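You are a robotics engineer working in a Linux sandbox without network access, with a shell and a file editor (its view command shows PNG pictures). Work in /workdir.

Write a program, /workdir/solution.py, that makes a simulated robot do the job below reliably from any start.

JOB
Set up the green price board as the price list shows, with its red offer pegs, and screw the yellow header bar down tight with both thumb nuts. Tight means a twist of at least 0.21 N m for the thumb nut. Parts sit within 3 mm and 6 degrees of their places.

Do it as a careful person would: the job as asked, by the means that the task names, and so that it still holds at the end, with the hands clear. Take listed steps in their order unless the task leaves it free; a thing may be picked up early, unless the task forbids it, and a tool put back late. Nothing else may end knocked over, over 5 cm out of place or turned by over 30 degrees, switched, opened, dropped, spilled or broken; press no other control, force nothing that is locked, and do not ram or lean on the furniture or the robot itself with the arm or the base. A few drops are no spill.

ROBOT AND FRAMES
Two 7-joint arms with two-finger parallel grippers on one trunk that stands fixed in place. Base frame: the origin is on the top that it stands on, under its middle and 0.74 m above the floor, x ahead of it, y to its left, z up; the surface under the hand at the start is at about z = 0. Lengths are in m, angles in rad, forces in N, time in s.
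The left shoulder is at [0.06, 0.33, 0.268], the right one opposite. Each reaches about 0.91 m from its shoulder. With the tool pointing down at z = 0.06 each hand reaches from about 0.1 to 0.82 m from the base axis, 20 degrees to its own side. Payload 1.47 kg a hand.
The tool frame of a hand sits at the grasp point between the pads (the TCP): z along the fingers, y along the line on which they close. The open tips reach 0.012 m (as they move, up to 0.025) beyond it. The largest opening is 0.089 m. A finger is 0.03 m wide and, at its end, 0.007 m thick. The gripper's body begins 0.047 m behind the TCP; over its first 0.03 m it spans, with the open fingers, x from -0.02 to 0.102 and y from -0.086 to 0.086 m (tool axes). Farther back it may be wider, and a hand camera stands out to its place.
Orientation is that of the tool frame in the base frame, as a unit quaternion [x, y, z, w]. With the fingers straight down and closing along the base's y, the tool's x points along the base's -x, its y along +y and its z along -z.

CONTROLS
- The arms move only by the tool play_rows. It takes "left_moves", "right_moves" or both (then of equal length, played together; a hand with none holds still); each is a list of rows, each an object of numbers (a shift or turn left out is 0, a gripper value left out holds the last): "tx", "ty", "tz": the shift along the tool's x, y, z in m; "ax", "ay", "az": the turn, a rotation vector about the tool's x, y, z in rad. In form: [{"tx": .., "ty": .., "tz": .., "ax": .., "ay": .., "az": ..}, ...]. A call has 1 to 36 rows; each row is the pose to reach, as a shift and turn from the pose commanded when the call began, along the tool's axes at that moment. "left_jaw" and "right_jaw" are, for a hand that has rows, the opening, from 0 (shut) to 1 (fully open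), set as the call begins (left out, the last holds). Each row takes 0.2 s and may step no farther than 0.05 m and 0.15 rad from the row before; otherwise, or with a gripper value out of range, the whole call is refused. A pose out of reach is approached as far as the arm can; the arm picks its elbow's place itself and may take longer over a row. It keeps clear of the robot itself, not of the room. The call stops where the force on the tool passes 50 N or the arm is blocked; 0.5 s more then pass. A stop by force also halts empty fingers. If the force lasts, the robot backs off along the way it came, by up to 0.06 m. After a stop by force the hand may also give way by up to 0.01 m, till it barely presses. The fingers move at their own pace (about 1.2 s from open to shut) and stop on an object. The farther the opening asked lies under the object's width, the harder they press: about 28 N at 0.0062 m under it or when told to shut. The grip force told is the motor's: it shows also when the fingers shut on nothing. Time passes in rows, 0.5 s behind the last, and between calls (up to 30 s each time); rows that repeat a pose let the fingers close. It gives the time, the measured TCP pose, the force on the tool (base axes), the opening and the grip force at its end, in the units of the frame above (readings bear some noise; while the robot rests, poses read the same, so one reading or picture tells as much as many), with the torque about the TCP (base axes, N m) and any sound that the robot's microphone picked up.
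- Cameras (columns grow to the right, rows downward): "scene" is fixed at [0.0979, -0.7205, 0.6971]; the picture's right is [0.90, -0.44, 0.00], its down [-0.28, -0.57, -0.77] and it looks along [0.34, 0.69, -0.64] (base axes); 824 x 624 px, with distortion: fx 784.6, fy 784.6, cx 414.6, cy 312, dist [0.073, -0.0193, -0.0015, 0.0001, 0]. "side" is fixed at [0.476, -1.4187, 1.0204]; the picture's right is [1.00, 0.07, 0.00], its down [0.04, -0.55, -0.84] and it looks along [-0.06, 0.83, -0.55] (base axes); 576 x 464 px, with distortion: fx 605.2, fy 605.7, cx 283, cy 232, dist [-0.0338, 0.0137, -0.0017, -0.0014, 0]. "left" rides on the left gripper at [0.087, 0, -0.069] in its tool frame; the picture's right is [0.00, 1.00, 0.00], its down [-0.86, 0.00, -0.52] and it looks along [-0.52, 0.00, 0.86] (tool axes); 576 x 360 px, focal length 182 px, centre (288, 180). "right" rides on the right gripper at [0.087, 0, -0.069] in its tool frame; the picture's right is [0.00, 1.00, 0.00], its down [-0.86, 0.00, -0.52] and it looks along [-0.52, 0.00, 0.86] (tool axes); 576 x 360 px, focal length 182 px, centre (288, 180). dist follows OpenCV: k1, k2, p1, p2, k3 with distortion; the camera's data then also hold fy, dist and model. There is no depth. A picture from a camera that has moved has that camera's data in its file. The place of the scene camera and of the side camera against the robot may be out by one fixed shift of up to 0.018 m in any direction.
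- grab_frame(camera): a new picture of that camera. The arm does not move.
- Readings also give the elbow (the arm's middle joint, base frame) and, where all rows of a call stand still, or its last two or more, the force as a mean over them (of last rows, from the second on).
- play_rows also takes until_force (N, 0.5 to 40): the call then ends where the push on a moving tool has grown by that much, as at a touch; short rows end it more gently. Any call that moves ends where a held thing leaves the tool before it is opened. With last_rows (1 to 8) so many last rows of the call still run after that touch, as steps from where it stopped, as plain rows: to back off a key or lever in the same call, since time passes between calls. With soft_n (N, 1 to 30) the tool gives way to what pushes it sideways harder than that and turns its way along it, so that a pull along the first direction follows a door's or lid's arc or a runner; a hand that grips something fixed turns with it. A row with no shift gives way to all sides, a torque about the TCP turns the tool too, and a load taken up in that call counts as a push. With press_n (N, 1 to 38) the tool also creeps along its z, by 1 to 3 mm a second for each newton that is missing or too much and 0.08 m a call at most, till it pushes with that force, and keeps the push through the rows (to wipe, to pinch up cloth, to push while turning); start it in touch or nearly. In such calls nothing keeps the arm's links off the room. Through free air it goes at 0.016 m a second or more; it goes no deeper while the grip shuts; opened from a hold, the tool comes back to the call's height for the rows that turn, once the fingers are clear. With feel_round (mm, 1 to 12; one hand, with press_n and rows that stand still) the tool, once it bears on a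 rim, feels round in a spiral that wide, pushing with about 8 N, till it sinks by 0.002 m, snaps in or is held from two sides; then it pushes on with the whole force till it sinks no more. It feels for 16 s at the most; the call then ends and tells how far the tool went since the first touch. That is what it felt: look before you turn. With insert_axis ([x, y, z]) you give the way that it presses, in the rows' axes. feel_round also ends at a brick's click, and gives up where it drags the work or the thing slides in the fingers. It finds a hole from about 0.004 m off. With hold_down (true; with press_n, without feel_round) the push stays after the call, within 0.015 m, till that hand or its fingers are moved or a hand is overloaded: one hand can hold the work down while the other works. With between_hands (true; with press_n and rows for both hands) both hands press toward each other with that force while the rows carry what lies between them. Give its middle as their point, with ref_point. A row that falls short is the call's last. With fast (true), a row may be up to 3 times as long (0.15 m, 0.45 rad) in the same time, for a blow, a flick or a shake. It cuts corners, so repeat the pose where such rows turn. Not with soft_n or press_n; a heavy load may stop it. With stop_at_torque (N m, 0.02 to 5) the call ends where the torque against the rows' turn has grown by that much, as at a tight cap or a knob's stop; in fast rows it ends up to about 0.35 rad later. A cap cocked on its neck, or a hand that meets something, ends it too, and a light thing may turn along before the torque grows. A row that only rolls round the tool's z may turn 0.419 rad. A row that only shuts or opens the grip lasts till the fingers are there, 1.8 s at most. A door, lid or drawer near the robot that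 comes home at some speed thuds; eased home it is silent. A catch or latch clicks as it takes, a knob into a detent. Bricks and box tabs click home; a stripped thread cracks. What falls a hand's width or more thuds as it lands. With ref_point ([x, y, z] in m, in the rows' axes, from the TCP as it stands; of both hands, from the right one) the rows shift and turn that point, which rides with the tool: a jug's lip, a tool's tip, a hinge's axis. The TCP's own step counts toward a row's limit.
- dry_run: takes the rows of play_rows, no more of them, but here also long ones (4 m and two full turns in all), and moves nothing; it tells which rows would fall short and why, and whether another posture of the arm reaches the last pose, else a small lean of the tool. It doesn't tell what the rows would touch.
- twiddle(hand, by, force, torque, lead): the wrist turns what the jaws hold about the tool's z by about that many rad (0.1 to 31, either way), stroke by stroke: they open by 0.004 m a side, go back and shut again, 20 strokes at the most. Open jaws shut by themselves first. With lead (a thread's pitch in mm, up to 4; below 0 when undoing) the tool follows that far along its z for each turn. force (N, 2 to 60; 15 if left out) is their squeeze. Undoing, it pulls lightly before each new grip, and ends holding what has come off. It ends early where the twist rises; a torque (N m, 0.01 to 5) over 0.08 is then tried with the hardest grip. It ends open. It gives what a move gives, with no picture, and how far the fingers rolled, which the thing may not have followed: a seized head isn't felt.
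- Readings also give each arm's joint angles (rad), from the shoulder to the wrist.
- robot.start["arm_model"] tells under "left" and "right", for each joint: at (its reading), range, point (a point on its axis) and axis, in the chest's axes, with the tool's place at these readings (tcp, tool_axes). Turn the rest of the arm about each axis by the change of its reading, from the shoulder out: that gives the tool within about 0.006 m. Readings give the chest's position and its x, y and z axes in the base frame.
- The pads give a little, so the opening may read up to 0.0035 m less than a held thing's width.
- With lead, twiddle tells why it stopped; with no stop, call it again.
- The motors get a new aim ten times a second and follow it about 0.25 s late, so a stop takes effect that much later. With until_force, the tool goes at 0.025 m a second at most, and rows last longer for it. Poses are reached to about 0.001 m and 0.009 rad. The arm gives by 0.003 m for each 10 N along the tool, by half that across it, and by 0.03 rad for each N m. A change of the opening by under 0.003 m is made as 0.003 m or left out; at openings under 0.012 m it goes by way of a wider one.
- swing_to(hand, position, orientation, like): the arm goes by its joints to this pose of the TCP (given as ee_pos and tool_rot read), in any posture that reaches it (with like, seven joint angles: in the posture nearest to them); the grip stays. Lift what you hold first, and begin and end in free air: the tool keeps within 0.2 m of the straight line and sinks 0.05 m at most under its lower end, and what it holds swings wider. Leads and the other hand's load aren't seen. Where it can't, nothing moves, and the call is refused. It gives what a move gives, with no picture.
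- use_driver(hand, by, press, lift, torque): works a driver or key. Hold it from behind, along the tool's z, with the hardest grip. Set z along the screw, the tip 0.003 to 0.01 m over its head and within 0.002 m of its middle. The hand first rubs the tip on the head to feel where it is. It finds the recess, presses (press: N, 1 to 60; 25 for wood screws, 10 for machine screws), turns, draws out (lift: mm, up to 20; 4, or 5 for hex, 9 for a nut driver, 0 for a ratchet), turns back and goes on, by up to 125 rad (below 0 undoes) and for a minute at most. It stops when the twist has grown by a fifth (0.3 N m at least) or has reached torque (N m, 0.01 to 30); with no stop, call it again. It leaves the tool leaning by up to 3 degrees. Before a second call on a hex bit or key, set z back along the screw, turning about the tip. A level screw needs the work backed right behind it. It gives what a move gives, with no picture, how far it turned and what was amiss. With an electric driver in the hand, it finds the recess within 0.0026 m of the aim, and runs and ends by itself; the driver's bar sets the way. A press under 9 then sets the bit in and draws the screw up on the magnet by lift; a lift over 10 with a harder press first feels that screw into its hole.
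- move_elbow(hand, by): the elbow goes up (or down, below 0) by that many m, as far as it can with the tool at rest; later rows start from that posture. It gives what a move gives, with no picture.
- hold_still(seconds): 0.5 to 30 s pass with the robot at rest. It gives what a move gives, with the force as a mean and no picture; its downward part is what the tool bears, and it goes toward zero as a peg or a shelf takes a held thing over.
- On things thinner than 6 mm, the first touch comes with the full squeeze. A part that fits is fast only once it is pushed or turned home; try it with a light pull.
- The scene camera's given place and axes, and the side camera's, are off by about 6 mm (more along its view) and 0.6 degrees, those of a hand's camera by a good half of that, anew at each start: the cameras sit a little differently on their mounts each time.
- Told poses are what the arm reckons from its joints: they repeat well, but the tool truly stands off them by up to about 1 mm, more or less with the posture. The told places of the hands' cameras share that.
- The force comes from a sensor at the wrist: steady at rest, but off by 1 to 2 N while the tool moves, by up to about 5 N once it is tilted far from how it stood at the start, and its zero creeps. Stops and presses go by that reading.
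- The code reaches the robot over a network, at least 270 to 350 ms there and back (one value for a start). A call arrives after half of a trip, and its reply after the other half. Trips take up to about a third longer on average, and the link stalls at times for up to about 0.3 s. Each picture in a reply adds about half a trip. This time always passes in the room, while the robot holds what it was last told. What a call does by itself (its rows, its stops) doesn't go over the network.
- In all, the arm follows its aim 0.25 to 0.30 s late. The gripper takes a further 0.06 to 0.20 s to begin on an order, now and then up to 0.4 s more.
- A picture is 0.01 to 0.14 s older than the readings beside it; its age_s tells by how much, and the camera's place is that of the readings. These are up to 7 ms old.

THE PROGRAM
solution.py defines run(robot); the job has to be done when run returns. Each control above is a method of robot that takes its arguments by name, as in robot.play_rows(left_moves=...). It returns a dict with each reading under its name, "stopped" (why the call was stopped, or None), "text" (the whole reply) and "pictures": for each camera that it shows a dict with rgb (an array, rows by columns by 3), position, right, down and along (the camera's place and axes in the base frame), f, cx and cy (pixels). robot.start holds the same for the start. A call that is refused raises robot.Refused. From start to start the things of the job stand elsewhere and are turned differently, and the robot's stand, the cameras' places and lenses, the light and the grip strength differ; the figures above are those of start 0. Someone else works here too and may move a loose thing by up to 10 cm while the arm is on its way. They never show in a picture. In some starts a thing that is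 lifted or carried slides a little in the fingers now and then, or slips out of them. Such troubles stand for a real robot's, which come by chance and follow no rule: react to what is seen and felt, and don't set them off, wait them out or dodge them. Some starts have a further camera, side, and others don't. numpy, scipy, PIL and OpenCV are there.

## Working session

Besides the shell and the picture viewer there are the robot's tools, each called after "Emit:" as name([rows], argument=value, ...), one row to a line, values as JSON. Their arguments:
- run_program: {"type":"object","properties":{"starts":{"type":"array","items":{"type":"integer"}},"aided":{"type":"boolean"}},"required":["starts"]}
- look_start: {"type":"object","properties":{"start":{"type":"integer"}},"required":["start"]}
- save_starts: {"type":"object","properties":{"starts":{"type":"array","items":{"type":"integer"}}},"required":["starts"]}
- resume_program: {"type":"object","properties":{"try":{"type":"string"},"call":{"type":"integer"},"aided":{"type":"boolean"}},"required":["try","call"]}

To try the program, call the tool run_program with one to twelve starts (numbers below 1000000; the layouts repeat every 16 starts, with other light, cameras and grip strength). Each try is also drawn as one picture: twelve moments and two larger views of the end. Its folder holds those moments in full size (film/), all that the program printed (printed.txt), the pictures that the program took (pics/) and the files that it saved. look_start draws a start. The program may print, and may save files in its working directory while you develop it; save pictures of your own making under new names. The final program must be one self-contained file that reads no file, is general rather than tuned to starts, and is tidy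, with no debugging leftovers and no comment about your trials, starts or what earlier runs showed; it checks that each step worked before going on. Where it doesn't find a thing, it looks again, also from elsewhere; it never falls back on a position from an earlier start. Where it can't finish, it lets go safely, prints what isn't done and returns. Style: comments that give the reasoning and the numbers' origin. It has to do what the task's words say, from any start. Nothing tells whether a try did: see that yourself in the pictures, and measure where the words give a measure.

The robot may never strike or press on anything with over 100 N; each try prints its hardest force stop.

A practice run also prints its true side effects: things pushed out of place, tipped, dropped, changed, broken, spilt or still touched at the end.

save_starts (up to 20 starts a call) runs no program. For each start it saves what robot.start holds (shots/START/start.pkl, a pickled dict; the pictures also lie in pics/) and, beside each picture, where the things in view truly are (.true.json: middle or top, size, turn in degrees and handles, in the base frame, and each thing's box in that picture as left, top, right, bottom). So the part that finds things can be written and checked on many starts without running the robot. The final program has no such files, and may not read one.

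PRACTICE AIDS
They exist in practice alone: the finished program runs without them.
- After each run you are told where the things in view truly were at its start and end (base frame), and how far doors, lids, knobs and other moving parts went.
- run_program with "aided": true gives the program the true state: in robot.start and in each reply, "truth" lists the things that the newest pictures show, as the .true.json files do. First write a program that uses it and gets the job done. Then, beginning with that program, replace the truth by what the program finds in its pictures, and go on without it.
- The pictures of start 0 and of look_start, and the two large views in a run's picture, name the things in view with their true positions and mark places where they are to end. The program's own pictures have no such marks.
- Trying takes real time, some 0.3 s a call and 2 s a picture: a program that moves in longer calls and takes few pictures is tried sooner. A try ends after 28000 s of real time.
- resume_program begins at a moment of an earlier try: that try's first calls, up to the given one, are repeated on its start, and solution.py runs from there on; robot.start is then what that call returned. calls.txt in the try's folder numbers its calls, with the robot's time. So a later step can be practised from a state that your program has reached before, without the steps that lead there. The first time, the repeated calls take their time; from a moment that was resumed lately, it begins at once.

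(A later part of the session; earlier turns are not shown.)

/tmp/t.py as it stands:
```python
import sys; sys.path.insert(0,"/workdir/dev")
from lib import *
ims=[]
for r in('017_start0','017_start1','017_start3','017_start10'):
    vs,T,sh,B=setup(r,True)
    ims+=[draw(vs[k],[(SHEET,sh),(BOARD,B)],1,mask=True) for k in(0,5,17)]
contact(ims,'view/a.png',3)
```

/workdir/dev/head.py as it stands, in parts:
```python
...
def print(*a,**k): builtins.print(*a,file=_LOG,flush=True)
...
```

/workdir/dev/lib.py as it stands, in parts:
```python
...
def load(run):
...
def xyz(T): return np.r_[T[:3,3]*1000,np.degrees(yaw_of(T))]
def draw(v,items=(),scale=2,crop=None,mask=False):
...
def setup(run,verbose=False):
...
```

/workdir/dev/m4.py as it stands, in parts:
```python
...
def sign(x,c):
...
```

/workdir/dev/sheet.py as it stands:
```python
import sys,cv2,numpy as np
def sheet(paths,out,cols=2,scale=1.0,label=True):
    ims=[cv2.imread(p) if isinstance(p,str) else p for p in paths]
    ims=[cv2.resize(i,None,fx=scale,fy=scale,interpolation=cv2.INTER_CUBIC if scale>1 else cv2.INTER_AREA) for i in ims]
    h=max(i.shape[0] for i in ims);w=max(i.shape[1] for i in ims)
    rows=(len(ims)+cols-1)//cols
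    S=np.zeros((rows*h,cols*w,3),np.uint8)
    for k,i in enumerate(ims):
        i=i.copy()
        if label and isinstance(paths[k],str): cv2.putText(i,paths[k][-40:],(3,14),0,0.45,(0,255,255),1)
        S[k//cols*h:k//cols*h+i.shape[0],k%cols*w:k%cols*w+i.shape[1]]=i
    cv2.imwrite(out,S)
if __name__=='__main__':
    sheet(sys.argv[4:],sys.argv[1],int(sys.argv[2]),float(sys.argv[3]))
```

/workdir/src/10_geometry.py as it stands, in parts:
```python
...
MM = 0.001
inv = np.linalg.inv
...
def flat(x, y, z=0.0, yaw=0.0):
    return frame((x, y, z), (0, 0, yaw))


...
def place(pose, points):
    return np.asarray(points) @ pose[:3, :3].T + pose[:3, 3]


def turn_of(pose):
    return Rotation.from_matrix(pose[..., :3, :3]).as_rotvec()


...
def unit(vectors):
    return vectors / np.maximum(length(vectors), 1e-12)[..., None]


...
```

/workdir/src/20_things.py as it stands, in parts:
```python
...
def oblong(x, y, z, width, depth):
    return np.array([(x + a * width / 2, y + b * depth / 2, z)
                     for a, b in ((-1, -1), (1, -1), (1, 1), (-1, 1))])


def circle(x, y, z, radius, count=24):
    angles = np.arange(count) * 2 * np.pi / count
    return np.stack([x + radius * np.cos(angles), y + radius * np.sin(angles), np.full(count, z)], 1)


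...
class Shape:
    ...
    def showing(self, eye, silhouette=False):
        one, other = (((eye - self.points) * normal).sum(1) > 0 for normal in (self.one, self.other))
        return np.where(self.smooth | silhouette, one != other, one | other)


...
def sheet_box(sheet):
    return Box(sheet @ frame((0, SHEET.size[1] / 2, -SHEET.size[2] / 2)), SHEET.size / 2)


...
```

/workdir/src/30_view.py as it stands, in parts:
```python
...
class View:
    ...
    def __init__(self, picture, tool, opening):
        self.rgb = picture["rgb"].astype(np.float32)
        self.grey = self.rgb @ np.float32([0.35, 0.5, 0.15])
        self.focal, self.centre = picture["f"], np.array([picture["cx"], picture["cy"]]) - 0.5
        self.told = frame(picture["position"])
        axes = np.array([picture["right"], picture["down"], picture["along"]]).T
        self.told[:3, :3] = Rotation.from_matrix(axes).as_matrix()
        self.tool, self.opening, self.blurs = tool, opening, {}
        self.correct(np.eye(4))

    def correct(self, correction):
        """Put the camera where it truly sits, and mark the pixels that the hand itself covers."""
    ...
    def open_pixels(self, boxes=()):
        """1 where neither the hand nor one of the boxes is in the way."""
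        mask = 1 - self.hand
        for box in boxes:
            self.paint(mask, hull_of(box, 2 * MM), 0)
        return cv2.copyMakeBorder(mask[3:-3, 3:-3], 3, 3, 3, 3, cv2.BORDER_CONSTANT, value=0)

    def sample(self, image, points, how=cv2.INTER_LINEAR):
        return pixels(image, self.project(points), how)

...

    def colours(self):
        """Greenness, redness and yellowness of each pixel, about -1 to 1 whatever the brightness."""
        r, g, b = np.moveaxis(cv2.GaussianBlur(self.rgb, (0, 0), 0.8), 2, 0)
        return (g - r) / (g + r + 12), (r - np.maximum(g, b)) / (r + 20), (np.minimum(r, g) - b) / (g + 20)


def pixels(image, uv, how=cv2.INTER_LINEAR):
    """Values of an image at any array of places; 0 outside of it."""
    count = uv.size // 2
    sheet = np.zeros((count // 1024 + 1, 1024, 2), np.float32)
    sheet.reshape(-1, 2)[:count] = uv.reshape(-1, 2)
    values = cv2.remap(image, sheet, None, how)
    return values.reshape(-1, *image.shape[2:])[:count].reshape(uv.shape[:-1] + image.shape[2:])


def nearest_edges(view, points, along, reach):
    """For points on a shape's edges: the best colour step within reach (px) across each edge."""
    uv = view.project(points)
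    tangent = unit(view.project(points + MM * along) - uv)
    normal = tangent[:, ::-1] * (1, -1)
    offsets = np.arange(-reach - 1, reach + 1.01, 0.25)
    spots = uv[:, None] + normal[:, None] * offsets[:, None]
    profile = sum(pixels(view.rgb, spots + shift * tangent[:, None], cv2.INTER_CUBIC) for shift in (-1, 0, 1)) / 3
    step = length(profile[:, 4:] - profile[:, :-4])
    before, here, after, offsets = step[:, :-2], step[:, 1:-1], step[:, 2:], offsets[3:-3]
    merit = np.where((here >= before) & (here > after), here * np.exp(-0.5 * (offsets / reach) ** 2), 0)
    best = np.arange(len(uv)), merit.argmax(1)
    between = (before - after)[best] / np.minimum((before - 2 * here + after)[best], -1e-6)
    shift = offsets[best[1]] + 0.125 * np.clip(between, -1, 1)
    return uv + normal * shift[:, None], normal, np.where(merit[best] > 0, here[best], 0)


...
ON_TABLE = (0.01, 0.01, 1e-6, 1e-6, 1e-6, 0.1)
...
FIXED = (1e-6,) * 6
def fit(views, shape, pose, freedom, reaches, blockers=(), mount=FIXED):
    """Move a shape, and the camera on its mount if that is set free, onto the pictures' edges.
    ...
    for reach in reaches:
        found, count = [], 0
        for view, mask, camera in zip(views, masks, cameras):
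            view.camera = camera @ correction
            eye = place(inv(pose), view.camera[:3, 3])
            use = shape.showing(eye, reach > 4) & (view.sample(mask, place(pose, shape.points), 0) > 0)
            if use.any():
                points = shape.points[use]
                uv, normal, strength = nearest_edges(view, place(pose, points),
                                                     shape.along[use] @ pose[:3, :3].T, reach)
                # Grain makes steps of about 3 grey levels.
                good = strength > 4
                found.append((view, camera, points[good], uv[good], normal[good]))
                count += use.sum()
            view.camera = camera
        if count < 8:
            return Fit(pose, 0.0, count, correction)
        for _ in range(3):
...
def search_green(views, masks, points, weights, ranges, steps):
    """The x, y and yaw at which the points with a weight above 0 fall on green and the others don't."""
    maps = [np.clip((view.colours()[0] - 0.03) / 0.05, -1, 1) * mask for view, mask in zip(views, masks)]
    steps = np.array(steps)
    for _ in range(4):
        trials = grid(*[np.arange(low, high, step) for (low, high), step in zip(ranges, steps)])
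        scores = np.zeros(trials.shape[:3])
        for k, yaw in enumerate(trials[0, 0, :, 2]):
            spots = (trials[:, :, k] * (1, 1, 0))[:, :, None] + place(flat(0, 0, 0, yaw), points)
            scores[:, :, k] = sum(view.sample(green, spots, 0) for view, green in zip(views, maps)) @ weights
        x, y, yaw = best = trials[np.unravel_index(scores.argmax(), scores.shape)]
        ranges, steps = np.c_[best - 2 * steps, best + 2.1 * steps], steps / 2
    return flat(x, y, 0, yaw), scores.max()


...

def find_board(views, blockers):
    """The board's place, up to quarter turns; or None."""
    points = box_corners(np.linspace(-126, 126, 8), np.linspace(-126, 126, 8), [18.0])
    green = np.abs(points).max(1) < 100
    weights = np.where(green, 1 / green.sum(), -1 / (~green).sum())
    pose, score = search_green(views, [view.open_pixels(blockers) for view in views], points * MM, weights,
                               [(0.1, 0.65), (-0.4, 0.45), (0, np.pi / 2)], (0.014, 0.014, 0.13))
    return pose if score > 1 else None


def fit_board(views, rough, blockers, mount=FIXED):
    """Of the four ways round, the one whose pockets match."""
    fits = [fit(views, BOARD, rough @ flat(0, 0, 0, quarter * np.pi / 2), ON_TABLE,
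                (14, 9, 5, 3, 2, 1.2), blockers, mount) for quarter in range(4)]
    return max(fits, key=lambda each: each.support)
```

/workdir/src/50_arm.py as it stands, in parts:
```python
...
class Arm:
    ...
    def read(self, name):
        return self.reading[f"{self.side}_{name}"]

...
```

View /workdir/view/a.png

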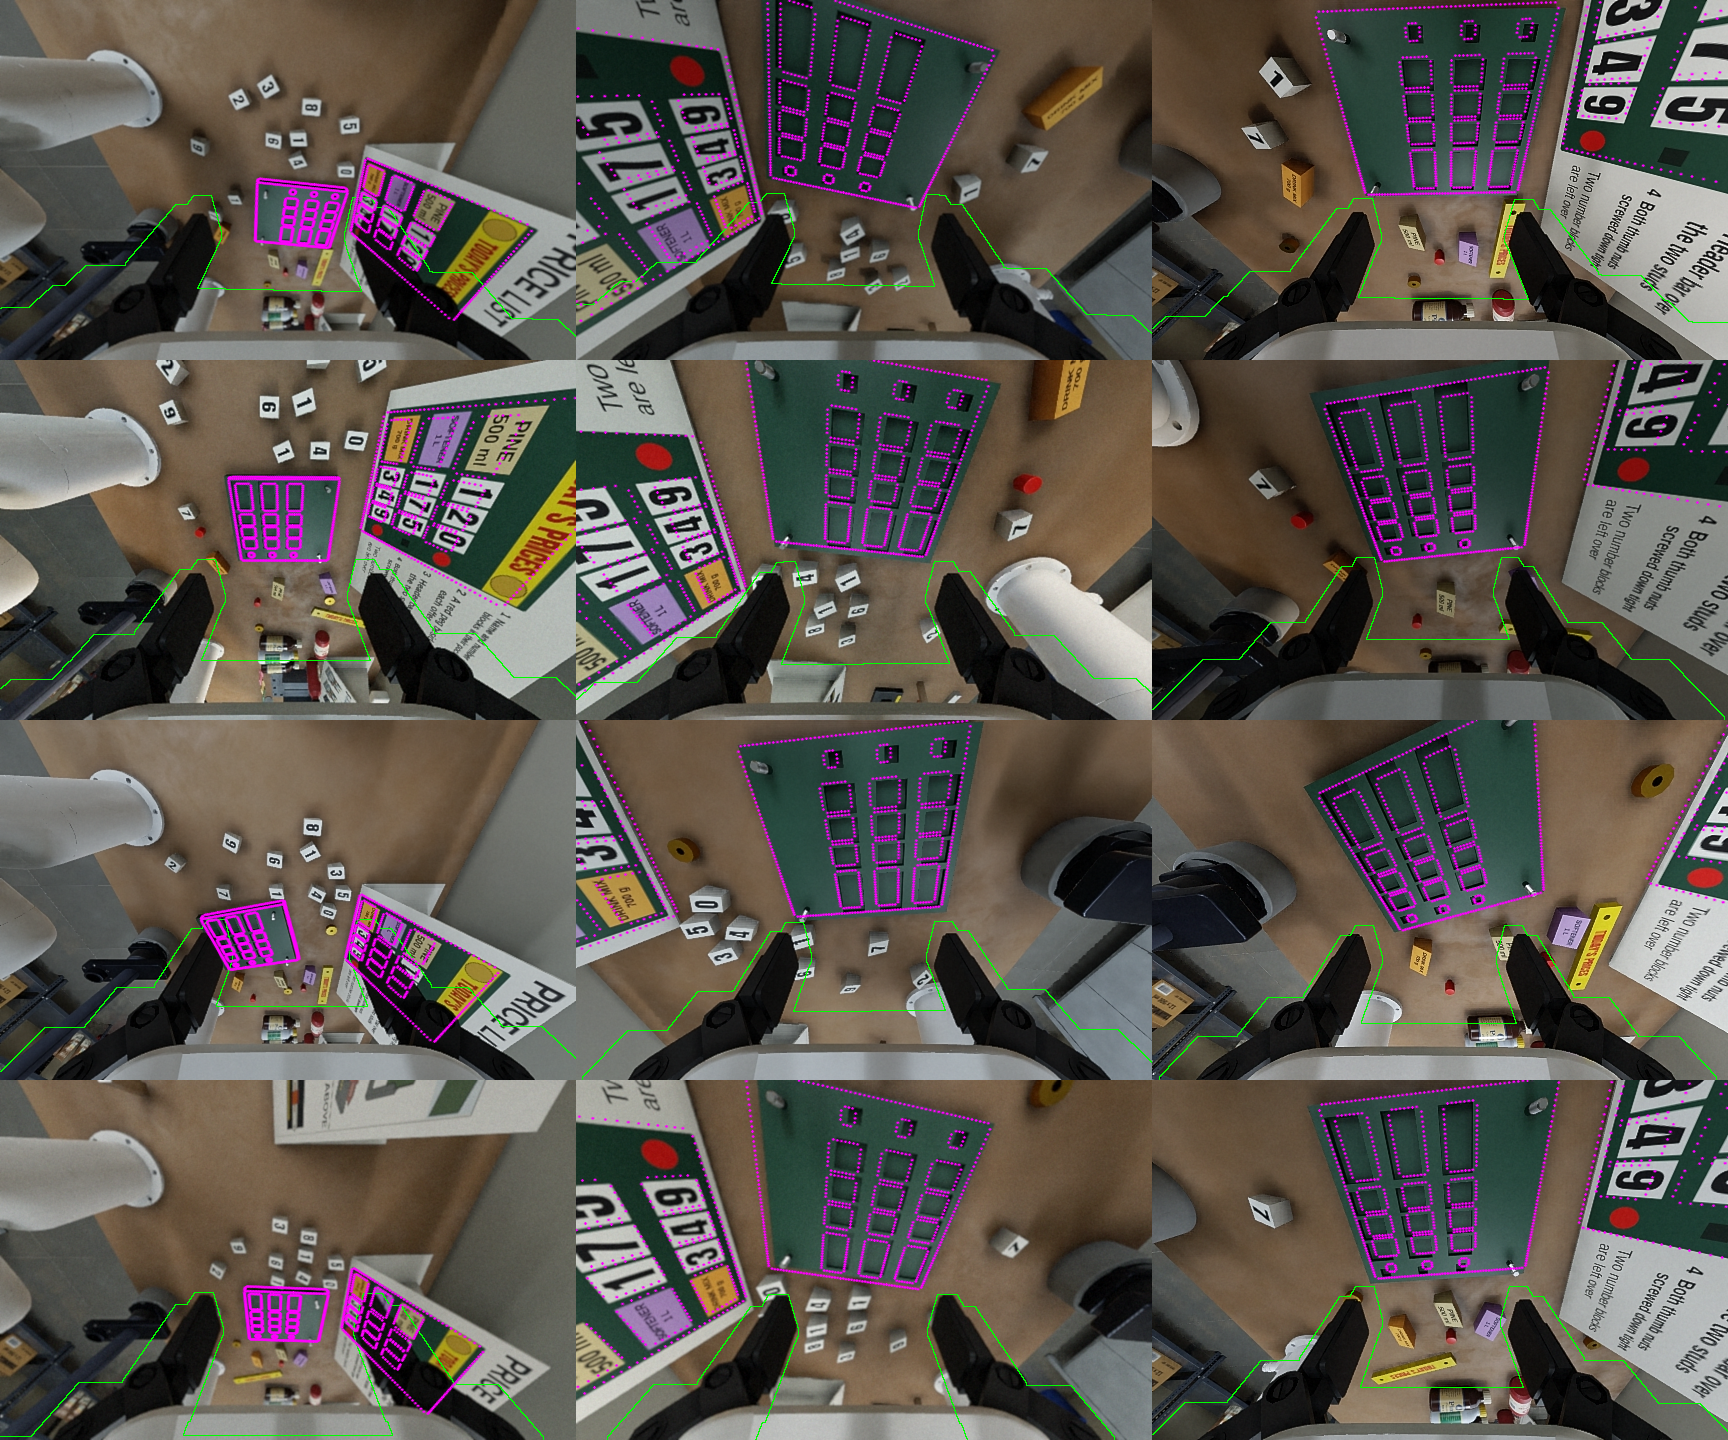

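```bash
cd /workdir && cat dev/m_board.py; cat > /tmp/t2.py <<'E'
import sys; sys.path.insert(0,"/workdir/dev")
from lib import *
ims=[]
for r in('017_start0','017_start10'):
    vs,T=load(r); b=[t for t in T if 'board' in t['name']][0]; print(b)
    B=flat(*b['centre'][:2],0,np.radians(b['yaw']))
    ims+=[draw(vs[k],[(BOARD,B)],1.5) for k in(5,17)]
contact(ims,'view/a.png',2)
E
python /tmp/t2.py
```

```text
from meas import *
names='z W H y0 pitch ph nx nw dx dp dw px ps'.split()
d0=np.array([16,200,218,25,52,31.5,-61,57.5,-11,31,27.5,85,13])/1000
def board(d):
    z,W,H,y0,pitch,ph,nx,nw,dx,dp,dw,px,ps=d
    S=rect(0,0,0.2,0.218,z)
    for r in range(3):
        y=y0-r*pitch; S+=rect(nx,y,nw,ph,z)+rect(px,y,ps,ps,z)
        for k in range(3): S+=rect(dx+k*dp,y,dw,ph,z)
    return np.array(S)
for run in sys.argv[1:]:
  P=pickle.load(open(f'runs/{run}/pics.pkl','rb')); cal={}
  for h in('right','left'):
    vs=[V(p) for p in P if p['tag']=='board' and p['cam']==h]
    n=np.maximum(2,(np.linalg.norm(np.diff(board(d0),axis=1)[:,0],axis=1)/0.004).astype(int))
    x=np.r_[0.286,0.022,np.radians(5),np.zeros(6),d0,np.zeros(6*len(vs))]
    def pts(x):
        Pm,T,idx=samples(board(x[9:22]),n); R=rz(x[2]); return Pm@R.T+[x[0],x[1],0],T@R.T
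    def cam(x,i): return shifted(vs[i],x[3:9]+x[22+6*i:28+6*i])
    for rng,sd in [(10,1e-6),(7,1e-6),(5,1e-6),(3,1e-6),(2,1e-3),(1.5,2e-3),(1.2,2e-3),(1.2,2e-3)]:
        Pw,T=pts(x); M=[measure(cam(x,i),Pw,T,rng) for i in range(len(vs))]
        def res(x):
            Pw,T=pts(x); r=[((cam(x,i).proj(Pw)-m[0])*m[1]).sum(1)[m[2]] for i,m in enumerate(M)]
            r=np.concatenate(r); s=rng/4; r=np.sign(r)*s*np.sqrt(np.log1p((r/s)**2))
            return np.r_[r/0.5,(x[9:22]-d0)/np.r_[3e-3,np.full(12,sd)],x[22:]/np.tile([4e-4]*3+[1e-3]*3,len(vs))*3,x[3:9]/np.repeat([0.004,0.006],3)]
        x=least_squares(res,x,x_scale=1e-3,max_nfev=6).x
    print(run,h,'pose',np.round(x[:2]*1000,2),np.round(np.degrees(x[2]),2),'cam',np.round(x[3:9]*1000,2))
    print('   ',' '.join(f'{a}={b*1000:.2f}' for a,b in zip(names,x[9:22])),' per-view rms',np.round(x[22:].reshape(-1,6).std(0)*1000,2))
    cal[h]=x[3:9]; cal[h+'b']=x[:3]
  pickle.dump(cal,open(f'runs/{run}/cal.pkl','wb'))
R=rz(x[2]); cv2.imwrite('view/a.png',overlay(cam(x,1),board(x[9:22])@R.T+[x[0],x[1],0]))
{'name': 'price board', 'centre': [0.387, 0.027, 0.023], 'size': [0.2, 0.218, 0.045], 'yaw': 83.0, 'tilt': 0, 'foot_top_z': [0.0, 0.045]}
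{'name': 'price board', 'centre': [0.346, -0.056, 0.023], 'size': [0.2, 0.218, 0.045], 'yaw': -93.0, 'tilt': 0, 'foot_top_z': [0.0, 0.045]}
```

View /workdir/view/a.png

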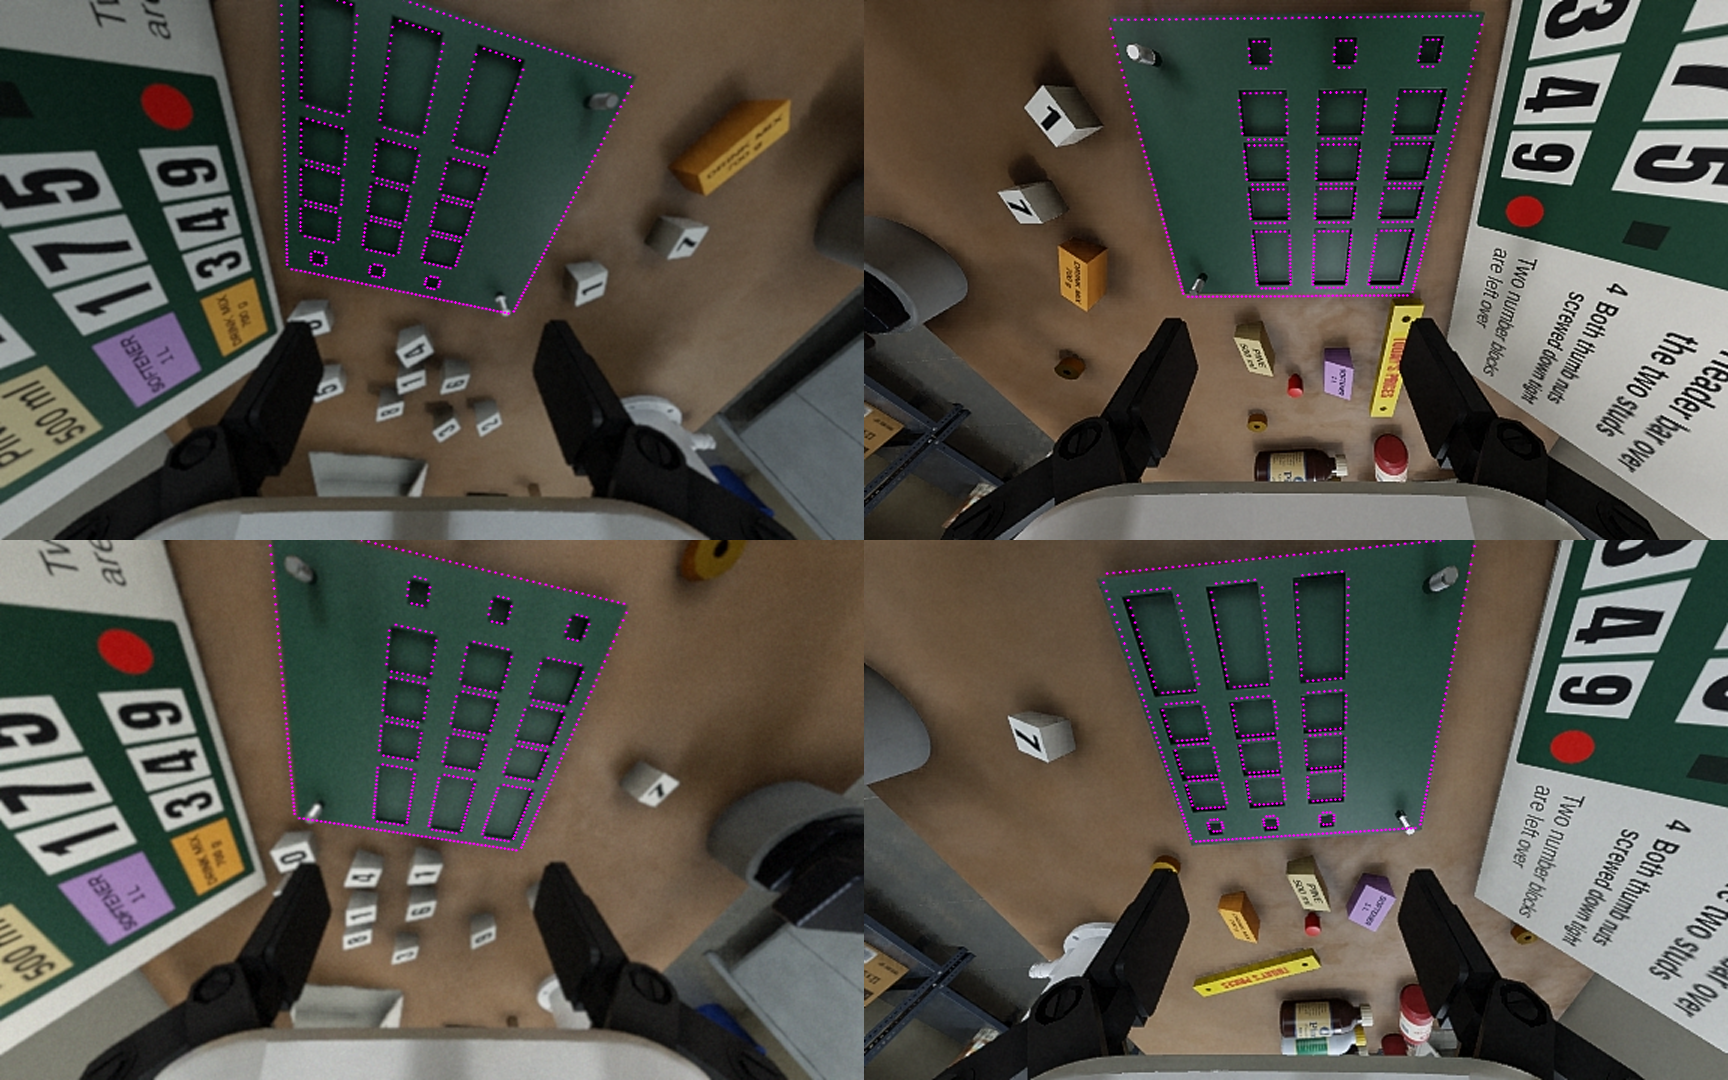

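```bash
cd /workdir && python - <<'E'
s=open('src/30_view.py').read()
a=s.index('def find_board'); 
s=s[:a]+'''def find_board(views, blockers):
    """The board's place, up to a half turn; or None."""
    corners = oblong(0, 0, 18, 200, 218)
    points, weights = [], []
    # Points at several distances inside and outside of the outline guide wide and fine steps alike.
    for a, b in zip(corners, np.roll(corners, -1, 0)):
        for t, inward in zip(np.linspace(0.05, 0.95, 20), itertools.cycle((2, -16, 8, -4, 25, -2, 16, -8, 4, -25))):
            points.append(a + t * (b - a) + inward * unit(np.cross(UP, b - a)))
            weights.append(np.sign(inward) / 40)
    pose, score = search_green(views, [view.open_pixels(blockers) for view in views], np.array(points) * MM,
                               weights, [(0.1, 0.65), (-0.4, 0.45), (0, np.pi)], (0.014, 0.014, 0.13))
    return pose if score > 1 else None


def fit_board(views, rough, blockers, mount=FIXED):
    """Of the ways round that the board may lie, the one whose pockets match."""
    fits = [fit(views, BOARD, rough @ flat(0, 0, 0, quarter * np.pi / 2), ON_TABLE,
                (12, 8, 5, 3, 2, 1.2), blockers, mount) for quarter in range(4)]
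    return max(fits, key=lambda each: each.support)
'''
open('src/30_view.py','w').write(s)
E
python /tmp/t.py
```

```text
017_start0 sheet [522.25  16.5    0.   -89.52] board [383.5   27.     0.    82.86] [([0.387, 0.027, 0.023], 83.0)] 5.0 2.0
   left [385.58  27.91  -0.    83.15] 0.97 2172 [1.64 1.18 2.44] [-1.    0.83 -1.7 ]
   right [385.99  27.96  -0.    83.02] 0.99 2239 [-0.36  0.8  -0.84] [-3.74 -3.78 -2.56]
   sheet [526.53  18.16   1.2  -89.17] 59.639539349532214 0.86 1330 1.0
017_start1 sheet [522.25 196.75   0.   -88.09] board [348.5  182.75   0.    89.38] [([0.348, 0.188, 0.023], -90.0)] 5.2 2.8
   left [353.73 181.65  -0.   -90.63] 0.44 2230 [ 0.23  4.86 -3.09] [0.85 3.88 1.11]
   right [348.72 186.19  -0.   -90.6 ] 1.00 2262 [ 0.74  2.66 -3.34] [-2.31 -2.19  2.19]
   sheet [528.25 202.4   -3.9  -88.7 ] 61.616684784628134 0.47 1243 1.6
017_start3 sheet [525.75 -32.5    0.   -88.81] board [257.5   14.75   0.   101.49] [([0.256, 0.015, 0.023], -78.0)] 5.3 2.9
   left [256.96  14.88   0.   -78.47] 0.99 2270 [-1.82  1.15 -0.36] [-0.28  0.31 -1.57]
   right [257.26  14.33  -0.   -77.89] 1.00 2217 [ 1.77 -0.37 -0.12] [-5.19 -4.35 -3.88]
   sheet [525.95 -29.81   2.33 -89.87] 60.2544784646387 0.95 1238 1.1
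017_start10 sheet [515.25 -64.     0.   -87.38] board [345.   -55.25   0.    87.52] [([0.346, -0.056, 0.023], -93.0)] 4.2 2.2
   left [345.24 -55.79   0.   -92.37] 0.95 2255 [-0.32  0.16 -2.03] [-1.85  1.46 -2.61]
   right [345.08 -56.44   0.   -91.23] 0.99 2260 [ 0.18 -1.5   2.58] [  3.39   6.87 -20.44]
   sheet [515.56 -61.28   3.73 -87.34] 61.086361028107355 0.64 1279 1.1
```

```bash
cd /workdir && cat > /tmp/t2.py <<'E'
import sys; sys.path.insert(0,"/workdir/dev")
from lib import *
vs,T=load('017_start1'); sh=flat(.526,.2,0,np.radians(-89))@LEAN
V=[v for v in vs if v.side=='left' and v.tag=='board']
B=flat(.3485,.18275,0,np.radians(-90.6))
for R in((12,),(12,8),(12,8,5),(8,),(8,5),(8,5,3,2,1.2),(5,3,2,1.2),(4,4,3,2,1.2)):
    f=fit(V,BOARD,B,ON_TABLE,R,[sheet_box(sh)],(0.005,)*3+(0.008,)*3); print(R,xyz(f.pose),'%.2f'%f.support,f.correction[:3,3]*1000,turn_of(f.correction)*1000)
ims=[]
for v in V:
    im=draw(v,[(BOARD,B)],1.5); use=BOARD.showing(place(inv(B),v.eye),True)&(v.sample(v.open_pixels([sheet_box(sh)]),place(B,BOARD.points),0)>0)
    uv,n,s=nearest_edges(v,place(B,BOARD.points[use]),BOARD.along[use]@B[:3,:3].T,12)
    for u in uv: cv2.circle(im,tuple((u*1.5).astype(int)),2,(0,255,255),-1)
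    ims.append(im)
contact(ims,'view/a.png',2)
E
python /tmp/t2.py
```

```text
(12,) [352.39 182.07  -0.   -90.41] 0.27 [ 2.44  0.39 -1.94] [-9.95 -4.53 -3.14]
(12, 8) [353.75 181.64  -0.   -90.53] 0.45 [ 1.21  3.88 -2.48] [-1.06  0.32 -0.2 ]
(12, 8, 5) [353.9  181.47  -0.   -90.51] 0.49 [ 0.82  4.52 -2.77] [0.3  2.07 0.54]
(8,) [349.59 182.64   0.   -90.3 ] 0.19 [ 1.28 -0.89  0.38] [-9.6  -1.91 -0.95]
(8, 5) [349.47 183.16   0.   -90.18] 0.20 [ 1.13 -1.34  1.26] [-9.82 -0.86 -0.18]
(8, 5, 3, 2, 1.2) [349.42 185.01  -0.   -90.32] 0.71 [0.99 1.12 5.15] [ 3.36 -1.75 -2.11]
(5, 3, 2, 1.2) [349.79 183.93  -0.   -90.07] 0.65 [-0.88 -0.52  4.28] [-0.51  5.49 -3.31]
(4, 4, 3, 2, 1.2) [348.33 186.88   0.   -90.22] 0.98 [1.25 3.28 6.88] [ 5.78  0.43 -2.24]
```

View /workdir/view/a.png

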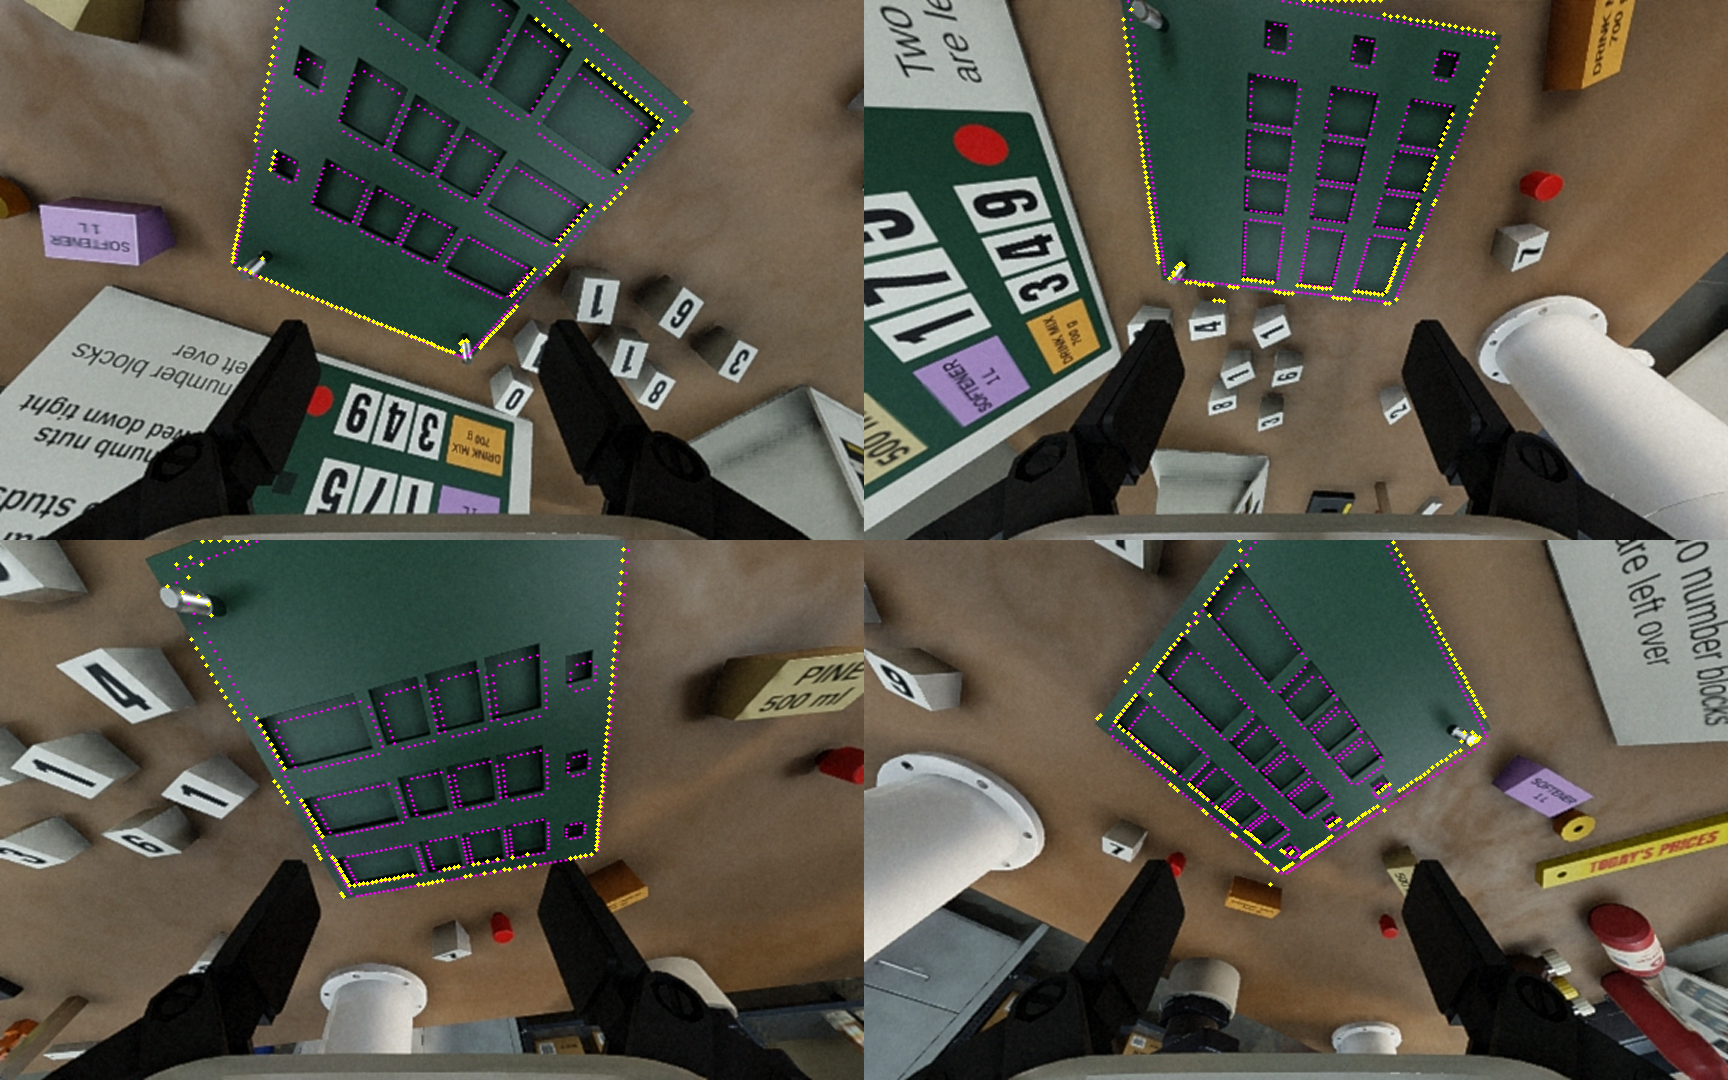

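```bash
cd /workdir && python - <<'E'
s=open('src/30_view.py').read()
s=s.replace('''        self.tool, self.opening, self.blurs = tool, opening, {}
''','''        # Hues that run from about -1 to 1 whatever the brightness.
        r, g, b = np.moveaxis(cv2.GaussianBlur(self.rgb, (0, 0), 0.8), 2, 0)
        self.green = np.clip(((g - r) / (g + r + 12) - 0.02) / 0.06, -1, 1)
        self.red, self.yellow = (r - np.maximum(g, b)) / (r + 20), (np.minimum(r, g) - b) / (g + 20)
        self.tool, self.opening, self.blurs = tool, opening, {}
''')
a=s.index('\n    def colours(self)'); b=s.index('\n\ndef pixels')
s=s[:a]+s[b:]
s=s.replace('def nearest_edges(view, points, along, reach):','def nearest_edges(view, image, points, along, reach):')
s=s.replace('pixels(view.rgb, spots + shift','pixels(image, spots + shift')
s=s.replace('''                uv, normal, strength = nearest_edges(view, place(pose, points),
''','''                image = 50 * view.green[..., None] if shape is BOARD and reach > 4 else view.rgb
                uv, normal, strength = nearest_edges(view, image, place(pose, points),
''')
s=s.replace("maps = [np.clip((view.colours()[0] - 0.03) / 0.05, -1, 1) * mask for view, mask in zip(views, masks)]","maps = [view.green * mask for view, mask in zip(views, masks)]")
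s=s.replace("(12, 8, 5, 3, 2, 1.2), blockers, mount) for quarter in range(4)]","(14, 8, 5, 3, 2, 1.2), blockers, mount) for quarter in (0, 2)]")
open('src/30_view.py','w').write(s)
E
cat > /tmp/t2.py <<'E'
import sys; sys.path.insert(0,"/workdir/dev")
from lib import *
for r in('017_start0','017_start1','017_start3','017_start10'):
  vs,T,sh,B=setup(r,True)
  for h in('left','right'):
    for v in vs: v.correct(np.eye(4))
    for tags in(('board','side','high'),('board','side'),('side','high')):
      for pr in (1,.2):
        f=fit([v for v in vs if v.side==h and v.tag in tags],BOARD,B,ON_TABLE,(14,8,5,3,2,1.2),[sheet_box(sh)],np.repeat((0.003,0.004),3)*pr)
        print('     ',h,len(tags),tags[0][0],pr,xyz(f.pose),'%.2f'%f.support,f.correction[:3,3]*1000,turn_of(f.correction)*1000)
E
python /tmp/t2.py
```

```text
017_start0 sheet [522.25  18.25   0.   -88.81] board [383.5   27.     0.    82.86] [([0.387, 0.027, 0.023], 83.0)] 5.2 3.3
   left [385.59  27.91  -0.    83.15] 0.97 2165 [1.65 1.19 2.45] [-0.96  0.79 -1.74]
   right [385.99  27.96  -0.    83.02] 0.99 2238 [-0.36  0.8  -0.84] [-3.73 -3.78 -2.6 ]
   sheet [526.52  18.16   1.19 -89.17] 59.63666955970502 0.86 1330 0.9
      left 3 b 1 [385.61  27.88  -0.    82.81] 0.95 [2.02 1.36 2.49] [-0.02 -2.37  3.18]
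      left 3 b 0.2 [385.63  27.88   0.    82.82] 0.95 [1.97 1.35 2.49] [-0.02 -2.11  2.97]
      left 2 b 1 [385.61  27.92  -0.    82.81] 0.96 [2.02 1.25 2.47] [-0.6  -2.35  3.04]
      left 2 b 0.2 [385.62  27.92   0.    82.84] 0.96 [1.94 1.26 2.48] [-0.53 -1.96  2.72]
      left 2 s 1 [385.72  27.82  -0.    82.81] 0.94 [2.12 1.31 2.42] [-0.13 -2.38  2.84]
      left 2 s 0.2 [385.78  27.85   0.    82.84] 0.94 [1.92 1.28 2.41] [-0.13 -1.66  2.63]
      right 3 b 1 [385.98  28.02  -0.    82.74] 0.98 [-0.03  0.81 -0.71] [-3.65 -6.59  1.35]
      right 3 b 0.2 [385.96  28.01  -0.    82.75] 0.98 [-0.09  0.85 -0.72] [-3.49 -6.32  1.33]
      right 2 b 1 [386.    28.    -0.    82.71] 0.99 [-0.14  0.62 -0.8 ] [-4.61 -6.19  2.08]
      right 2 b 0.2 [385.99  28.01  -0.    82.73] 0.99 [-0.2   0.72 -0.8 ] [-4.14 -5.9   1.9 ]
      right 2 s 1 [385.73  28.22  -0.    82.77] 0.97 [ 0.19  0.94 -0.55] [-3.4  -6.68  0.16]
      right 2 s 0.2 [385.62  28.28  -0.    82.81] 0.97 [-0.3   1.19 -0.69] [-2.96 -5.11  0.38]
017_start1 sheet [522.25 196.75   0.   -88.09] board [348.5  182.75   0.    89.38] [([0.348, 0.188, 0.023], -90.0)] 4.3 1.8
   left [348.29 186.93   0.   -90.19] 0.99 2205 [1.29 3.15 6.94] [ 5.02  0.37 -2.28]
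   right [348.72 186.18  -0.   -90.6 ] 1.00 2262 [ 0.74  2.66 -3.34] [-2.33 -2.19  2.2 ]
   sheet [526.91 202.29   1.18 -89.87] 61.23093388999557 0.80 1210 0.6
      left 3 b 1 [348.34 186.89   0.   -90.36] 0.97 [1.27 3.11 7.02] [ 4.82 -0.44  0.46]
      left 3 b 0.2 [348.34 186.89   0.   -90.36] 0.97 [1.26 3.02 6.98] [ 4.41 -0.4   0.47]
      left 2 b 1 [348.31 186.97   0.   -90.35] 0.98 [1.22 2.86 6.89] [ 3.39 -0.3   0.63]
      left 2 b 0.2 [348.31 186.97   0.   -90.36] 0.98 [1.23 2.73 6.83] [ 2.75 -0.34  0.67]
      left 2 s 1 [348.36 186.82   0.   -90.38] 0.96 [1.32 3.41 7.27] [ 5.96 -0.78  0.83]
      left 2 s 0.2 [348.37 186.83   0.   -90.38] 0.97 [1.25 3.09 7.07] [ 4.73 -0.5   0.72]
      right 3 b 1 [348.72 186.2   -0.   -90.29] 0.96 [ 0.76  2.13 -3.49] [-4.82 -0.77 -2.82]
      right 3 b 0.2 [348.72 186.2   -0.   -90.3 ] 0.97 [ 0.71  2.18 -3.48] [-4.6  -0.62 -2.65]
      right 2 b 1 [348.71 186.19  -0.   -90.29] 0.99 [ 0.7   2.18 -3.48] [-4.64 -0.47 -2.84]
      right 2 b 0.2 [348.72 186.18  -0.   -90.29] 0.99 [ 0.66  2.25 -3.47] [-4.3  -0.31 -2.68]
      right 2 s 1 [349.16 186.34  -0.   -90.23] 0.92 [ 1.07  1.03 -3.52] [-6.97 -2.42 -3.31]
      right 2 s 0.2 [348.96 186.48  -0.   -90.24] 0.92 [ 0.77  1.93 -3.77] [-5.33 -1.19 -2.51]
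017_start3 sheet [525.75 -30.75   0.   -88.81] board [257.5   14.75   0.   101.49] [([0.256, 0.015, 0.023], -78.0)] 5.4 2.1
   left [256.96  14.88   0.   -78.47] 0.99 2270 [-1.82  1.15 -0.36] [-0.28  0.3  -1.56]
   right [257.26  14.33  -0.   -77.89] 1.00 2217 [ 1.77 -0.37 -0.12] [-5.19 -4.36 -3.86]
   sheet [525.95 -29.81   2.33 -89.87] 60.25383996162031 0.95 1239 0.6
      left 3 b 1 [256.96  14.84  -0.   -78.26] 0.97 [-2.22  1.2  -0.35] [-0.04  3.01 -4.12]
      left 3 b 0.2 [256.95  14.84  -0.   -78.27] 0.97 [-2.19  1.19 -0.35] [-0.06  2.82 -3.91]
      left 2 b 1 [256.96  14.87  -0.   -78.25] 0.98 [-2.08  1.01 -0.37] [-0.97  2.46 -4.56]
      left 2 b 0.2 [256.96  14.87  -0.   -78.28] 0.98 [-2.    1.01 -0.36] [-0.91  1.98 -4.19]
      left 2 s 1 [257.07  14.64  -0.   -78.18] 0.95 [-2.17  0.95 -0.55] [-0.85  3.55 -4.71]
      left 2 s 0.2 [256.99  14.68  -0.   -78.21] 0.95 [-2.05  1.02 -0.49] [-0.67  2.94 -4.34]
      right 3 b 1 [257.3   14.25  -0.   -78.27] 0.98 [ 1.91 -0.06 -0.17] [-3.88 -6.73  2.43]
      right 3 b 0.2 [257.29  14.25  -0.   -78.26] 0.98 [ 1.8  -0.   -0.17] [-3.65 -6.28  2.4 ]
      right 2 b 1 [257.29  14.3   -0.   -78.23] 0.99 [ 2.06 -0.02 -0.1 ] [-3.5  -7.2   1.36]
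      right 2 b 0.2 [257.28  14.28  -0.   -78.21] 0.99 [ 1.79  0.1  -0.1 ] [-3.04 -6.03  1.43]
      right 2 s 1 [257.63  14.21  -0.   -78.3 ] 0.96 [ 2.12 -0.42 -0.24] [-4.52 -7.66  3.13]
      right 2 s 0.2 [257.49  14.15  -0.   -78.26] 0.97 [ 1.81 -0.12 -0.22] [-3.7  -6.44  2.98]
017_start10 sheet [ 298.25 -116.5     0.    -95.25] board [336.25 -55.25   0.   176.9 ] [([0.346, -0.056, 0.023], -93.0)] 4.3 2.2
   left [327.81 -53.79  -0.    -2.09] 0.41 833 [ -2.89   6.88 -18.18] [6.51 5.65 2.98]
   right [331.5  -52.44  -0.    -2.4 ] 0.46 828 [-0.38  0.61 -5.9 ] [ 2.5   3.82 -4.04]
   sheet [ 297.57 -120.      0.35  -92.69] 59.68635772092221 0.36 1707 0.4
      left 3 b 1 [336.25 -64.7   -0.    -2.47] 0.53 [-0.06  0.31 -1.02] [-0.32 -0.9  -0.22]
      left 3 b 0.2 [336.6  -64.94  -0.    -2.39] 0.49 [-0.16  0.23 -0.42] [-0.08 -0.36 -0.65]
      left 2 b 1 [336.18 -64.45  -0.    -2.45] 0.52 [-1.38  0.19 -1.28] [-0.82  3.42  1.09]
      left 2 b 0.2 [336.38 -64.83  -0.    -2.44] 0.51 [-0.28  0.38 -0.78] [ 0.18  0.1  -0.24]
      left 2 s 1 [335.95 -62.84   0.    -2.24] 0.56 [-1.68  2.    2.6 ] [ 9.09 -1.55  0.52]
      left 2 s 0.2 [336.69 -63.73   0.    -2.32] 0.53 [-0.82 -0.59  0.33] [0.67 0.02 0.03]
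      right 3 b 1 [336.41 -47.23   0.    -2.58] 0.60 [ 1.14 -1.51  2.47] [ 3.3  -3.77 -0.52]
      right 3 b 0.2 [336.32 -47.25   0.    -2.56] 0.62 [ 0.76 -1.67  2.29] [ 2.47 -2.46 -0.34]
      right 2 b 1 [336.42 -47.23   0.    -2.54] 0.59 [ 1.01 -1.56  2.48] [ 3.22 -2.92 -1.49]
      right 2 b 0.2 [336.34 -47.29   0.    -2.57] 0.60 [ 0.49 -1.92  2.24] [ 1.47 -1.19 -0.84]
      right 2 s 1 [335.9  -47.08   0.    -2.85] 0.56 [ 0.   -3.53 -2.63] [-10.1   -5.58   6.39]
      right 2 s 0.2 [336.24 -47.16   0.    -2.54] 0.65 [ 0.49 -2.1   1.78] [ 0.7  -2.22  0.54]
```

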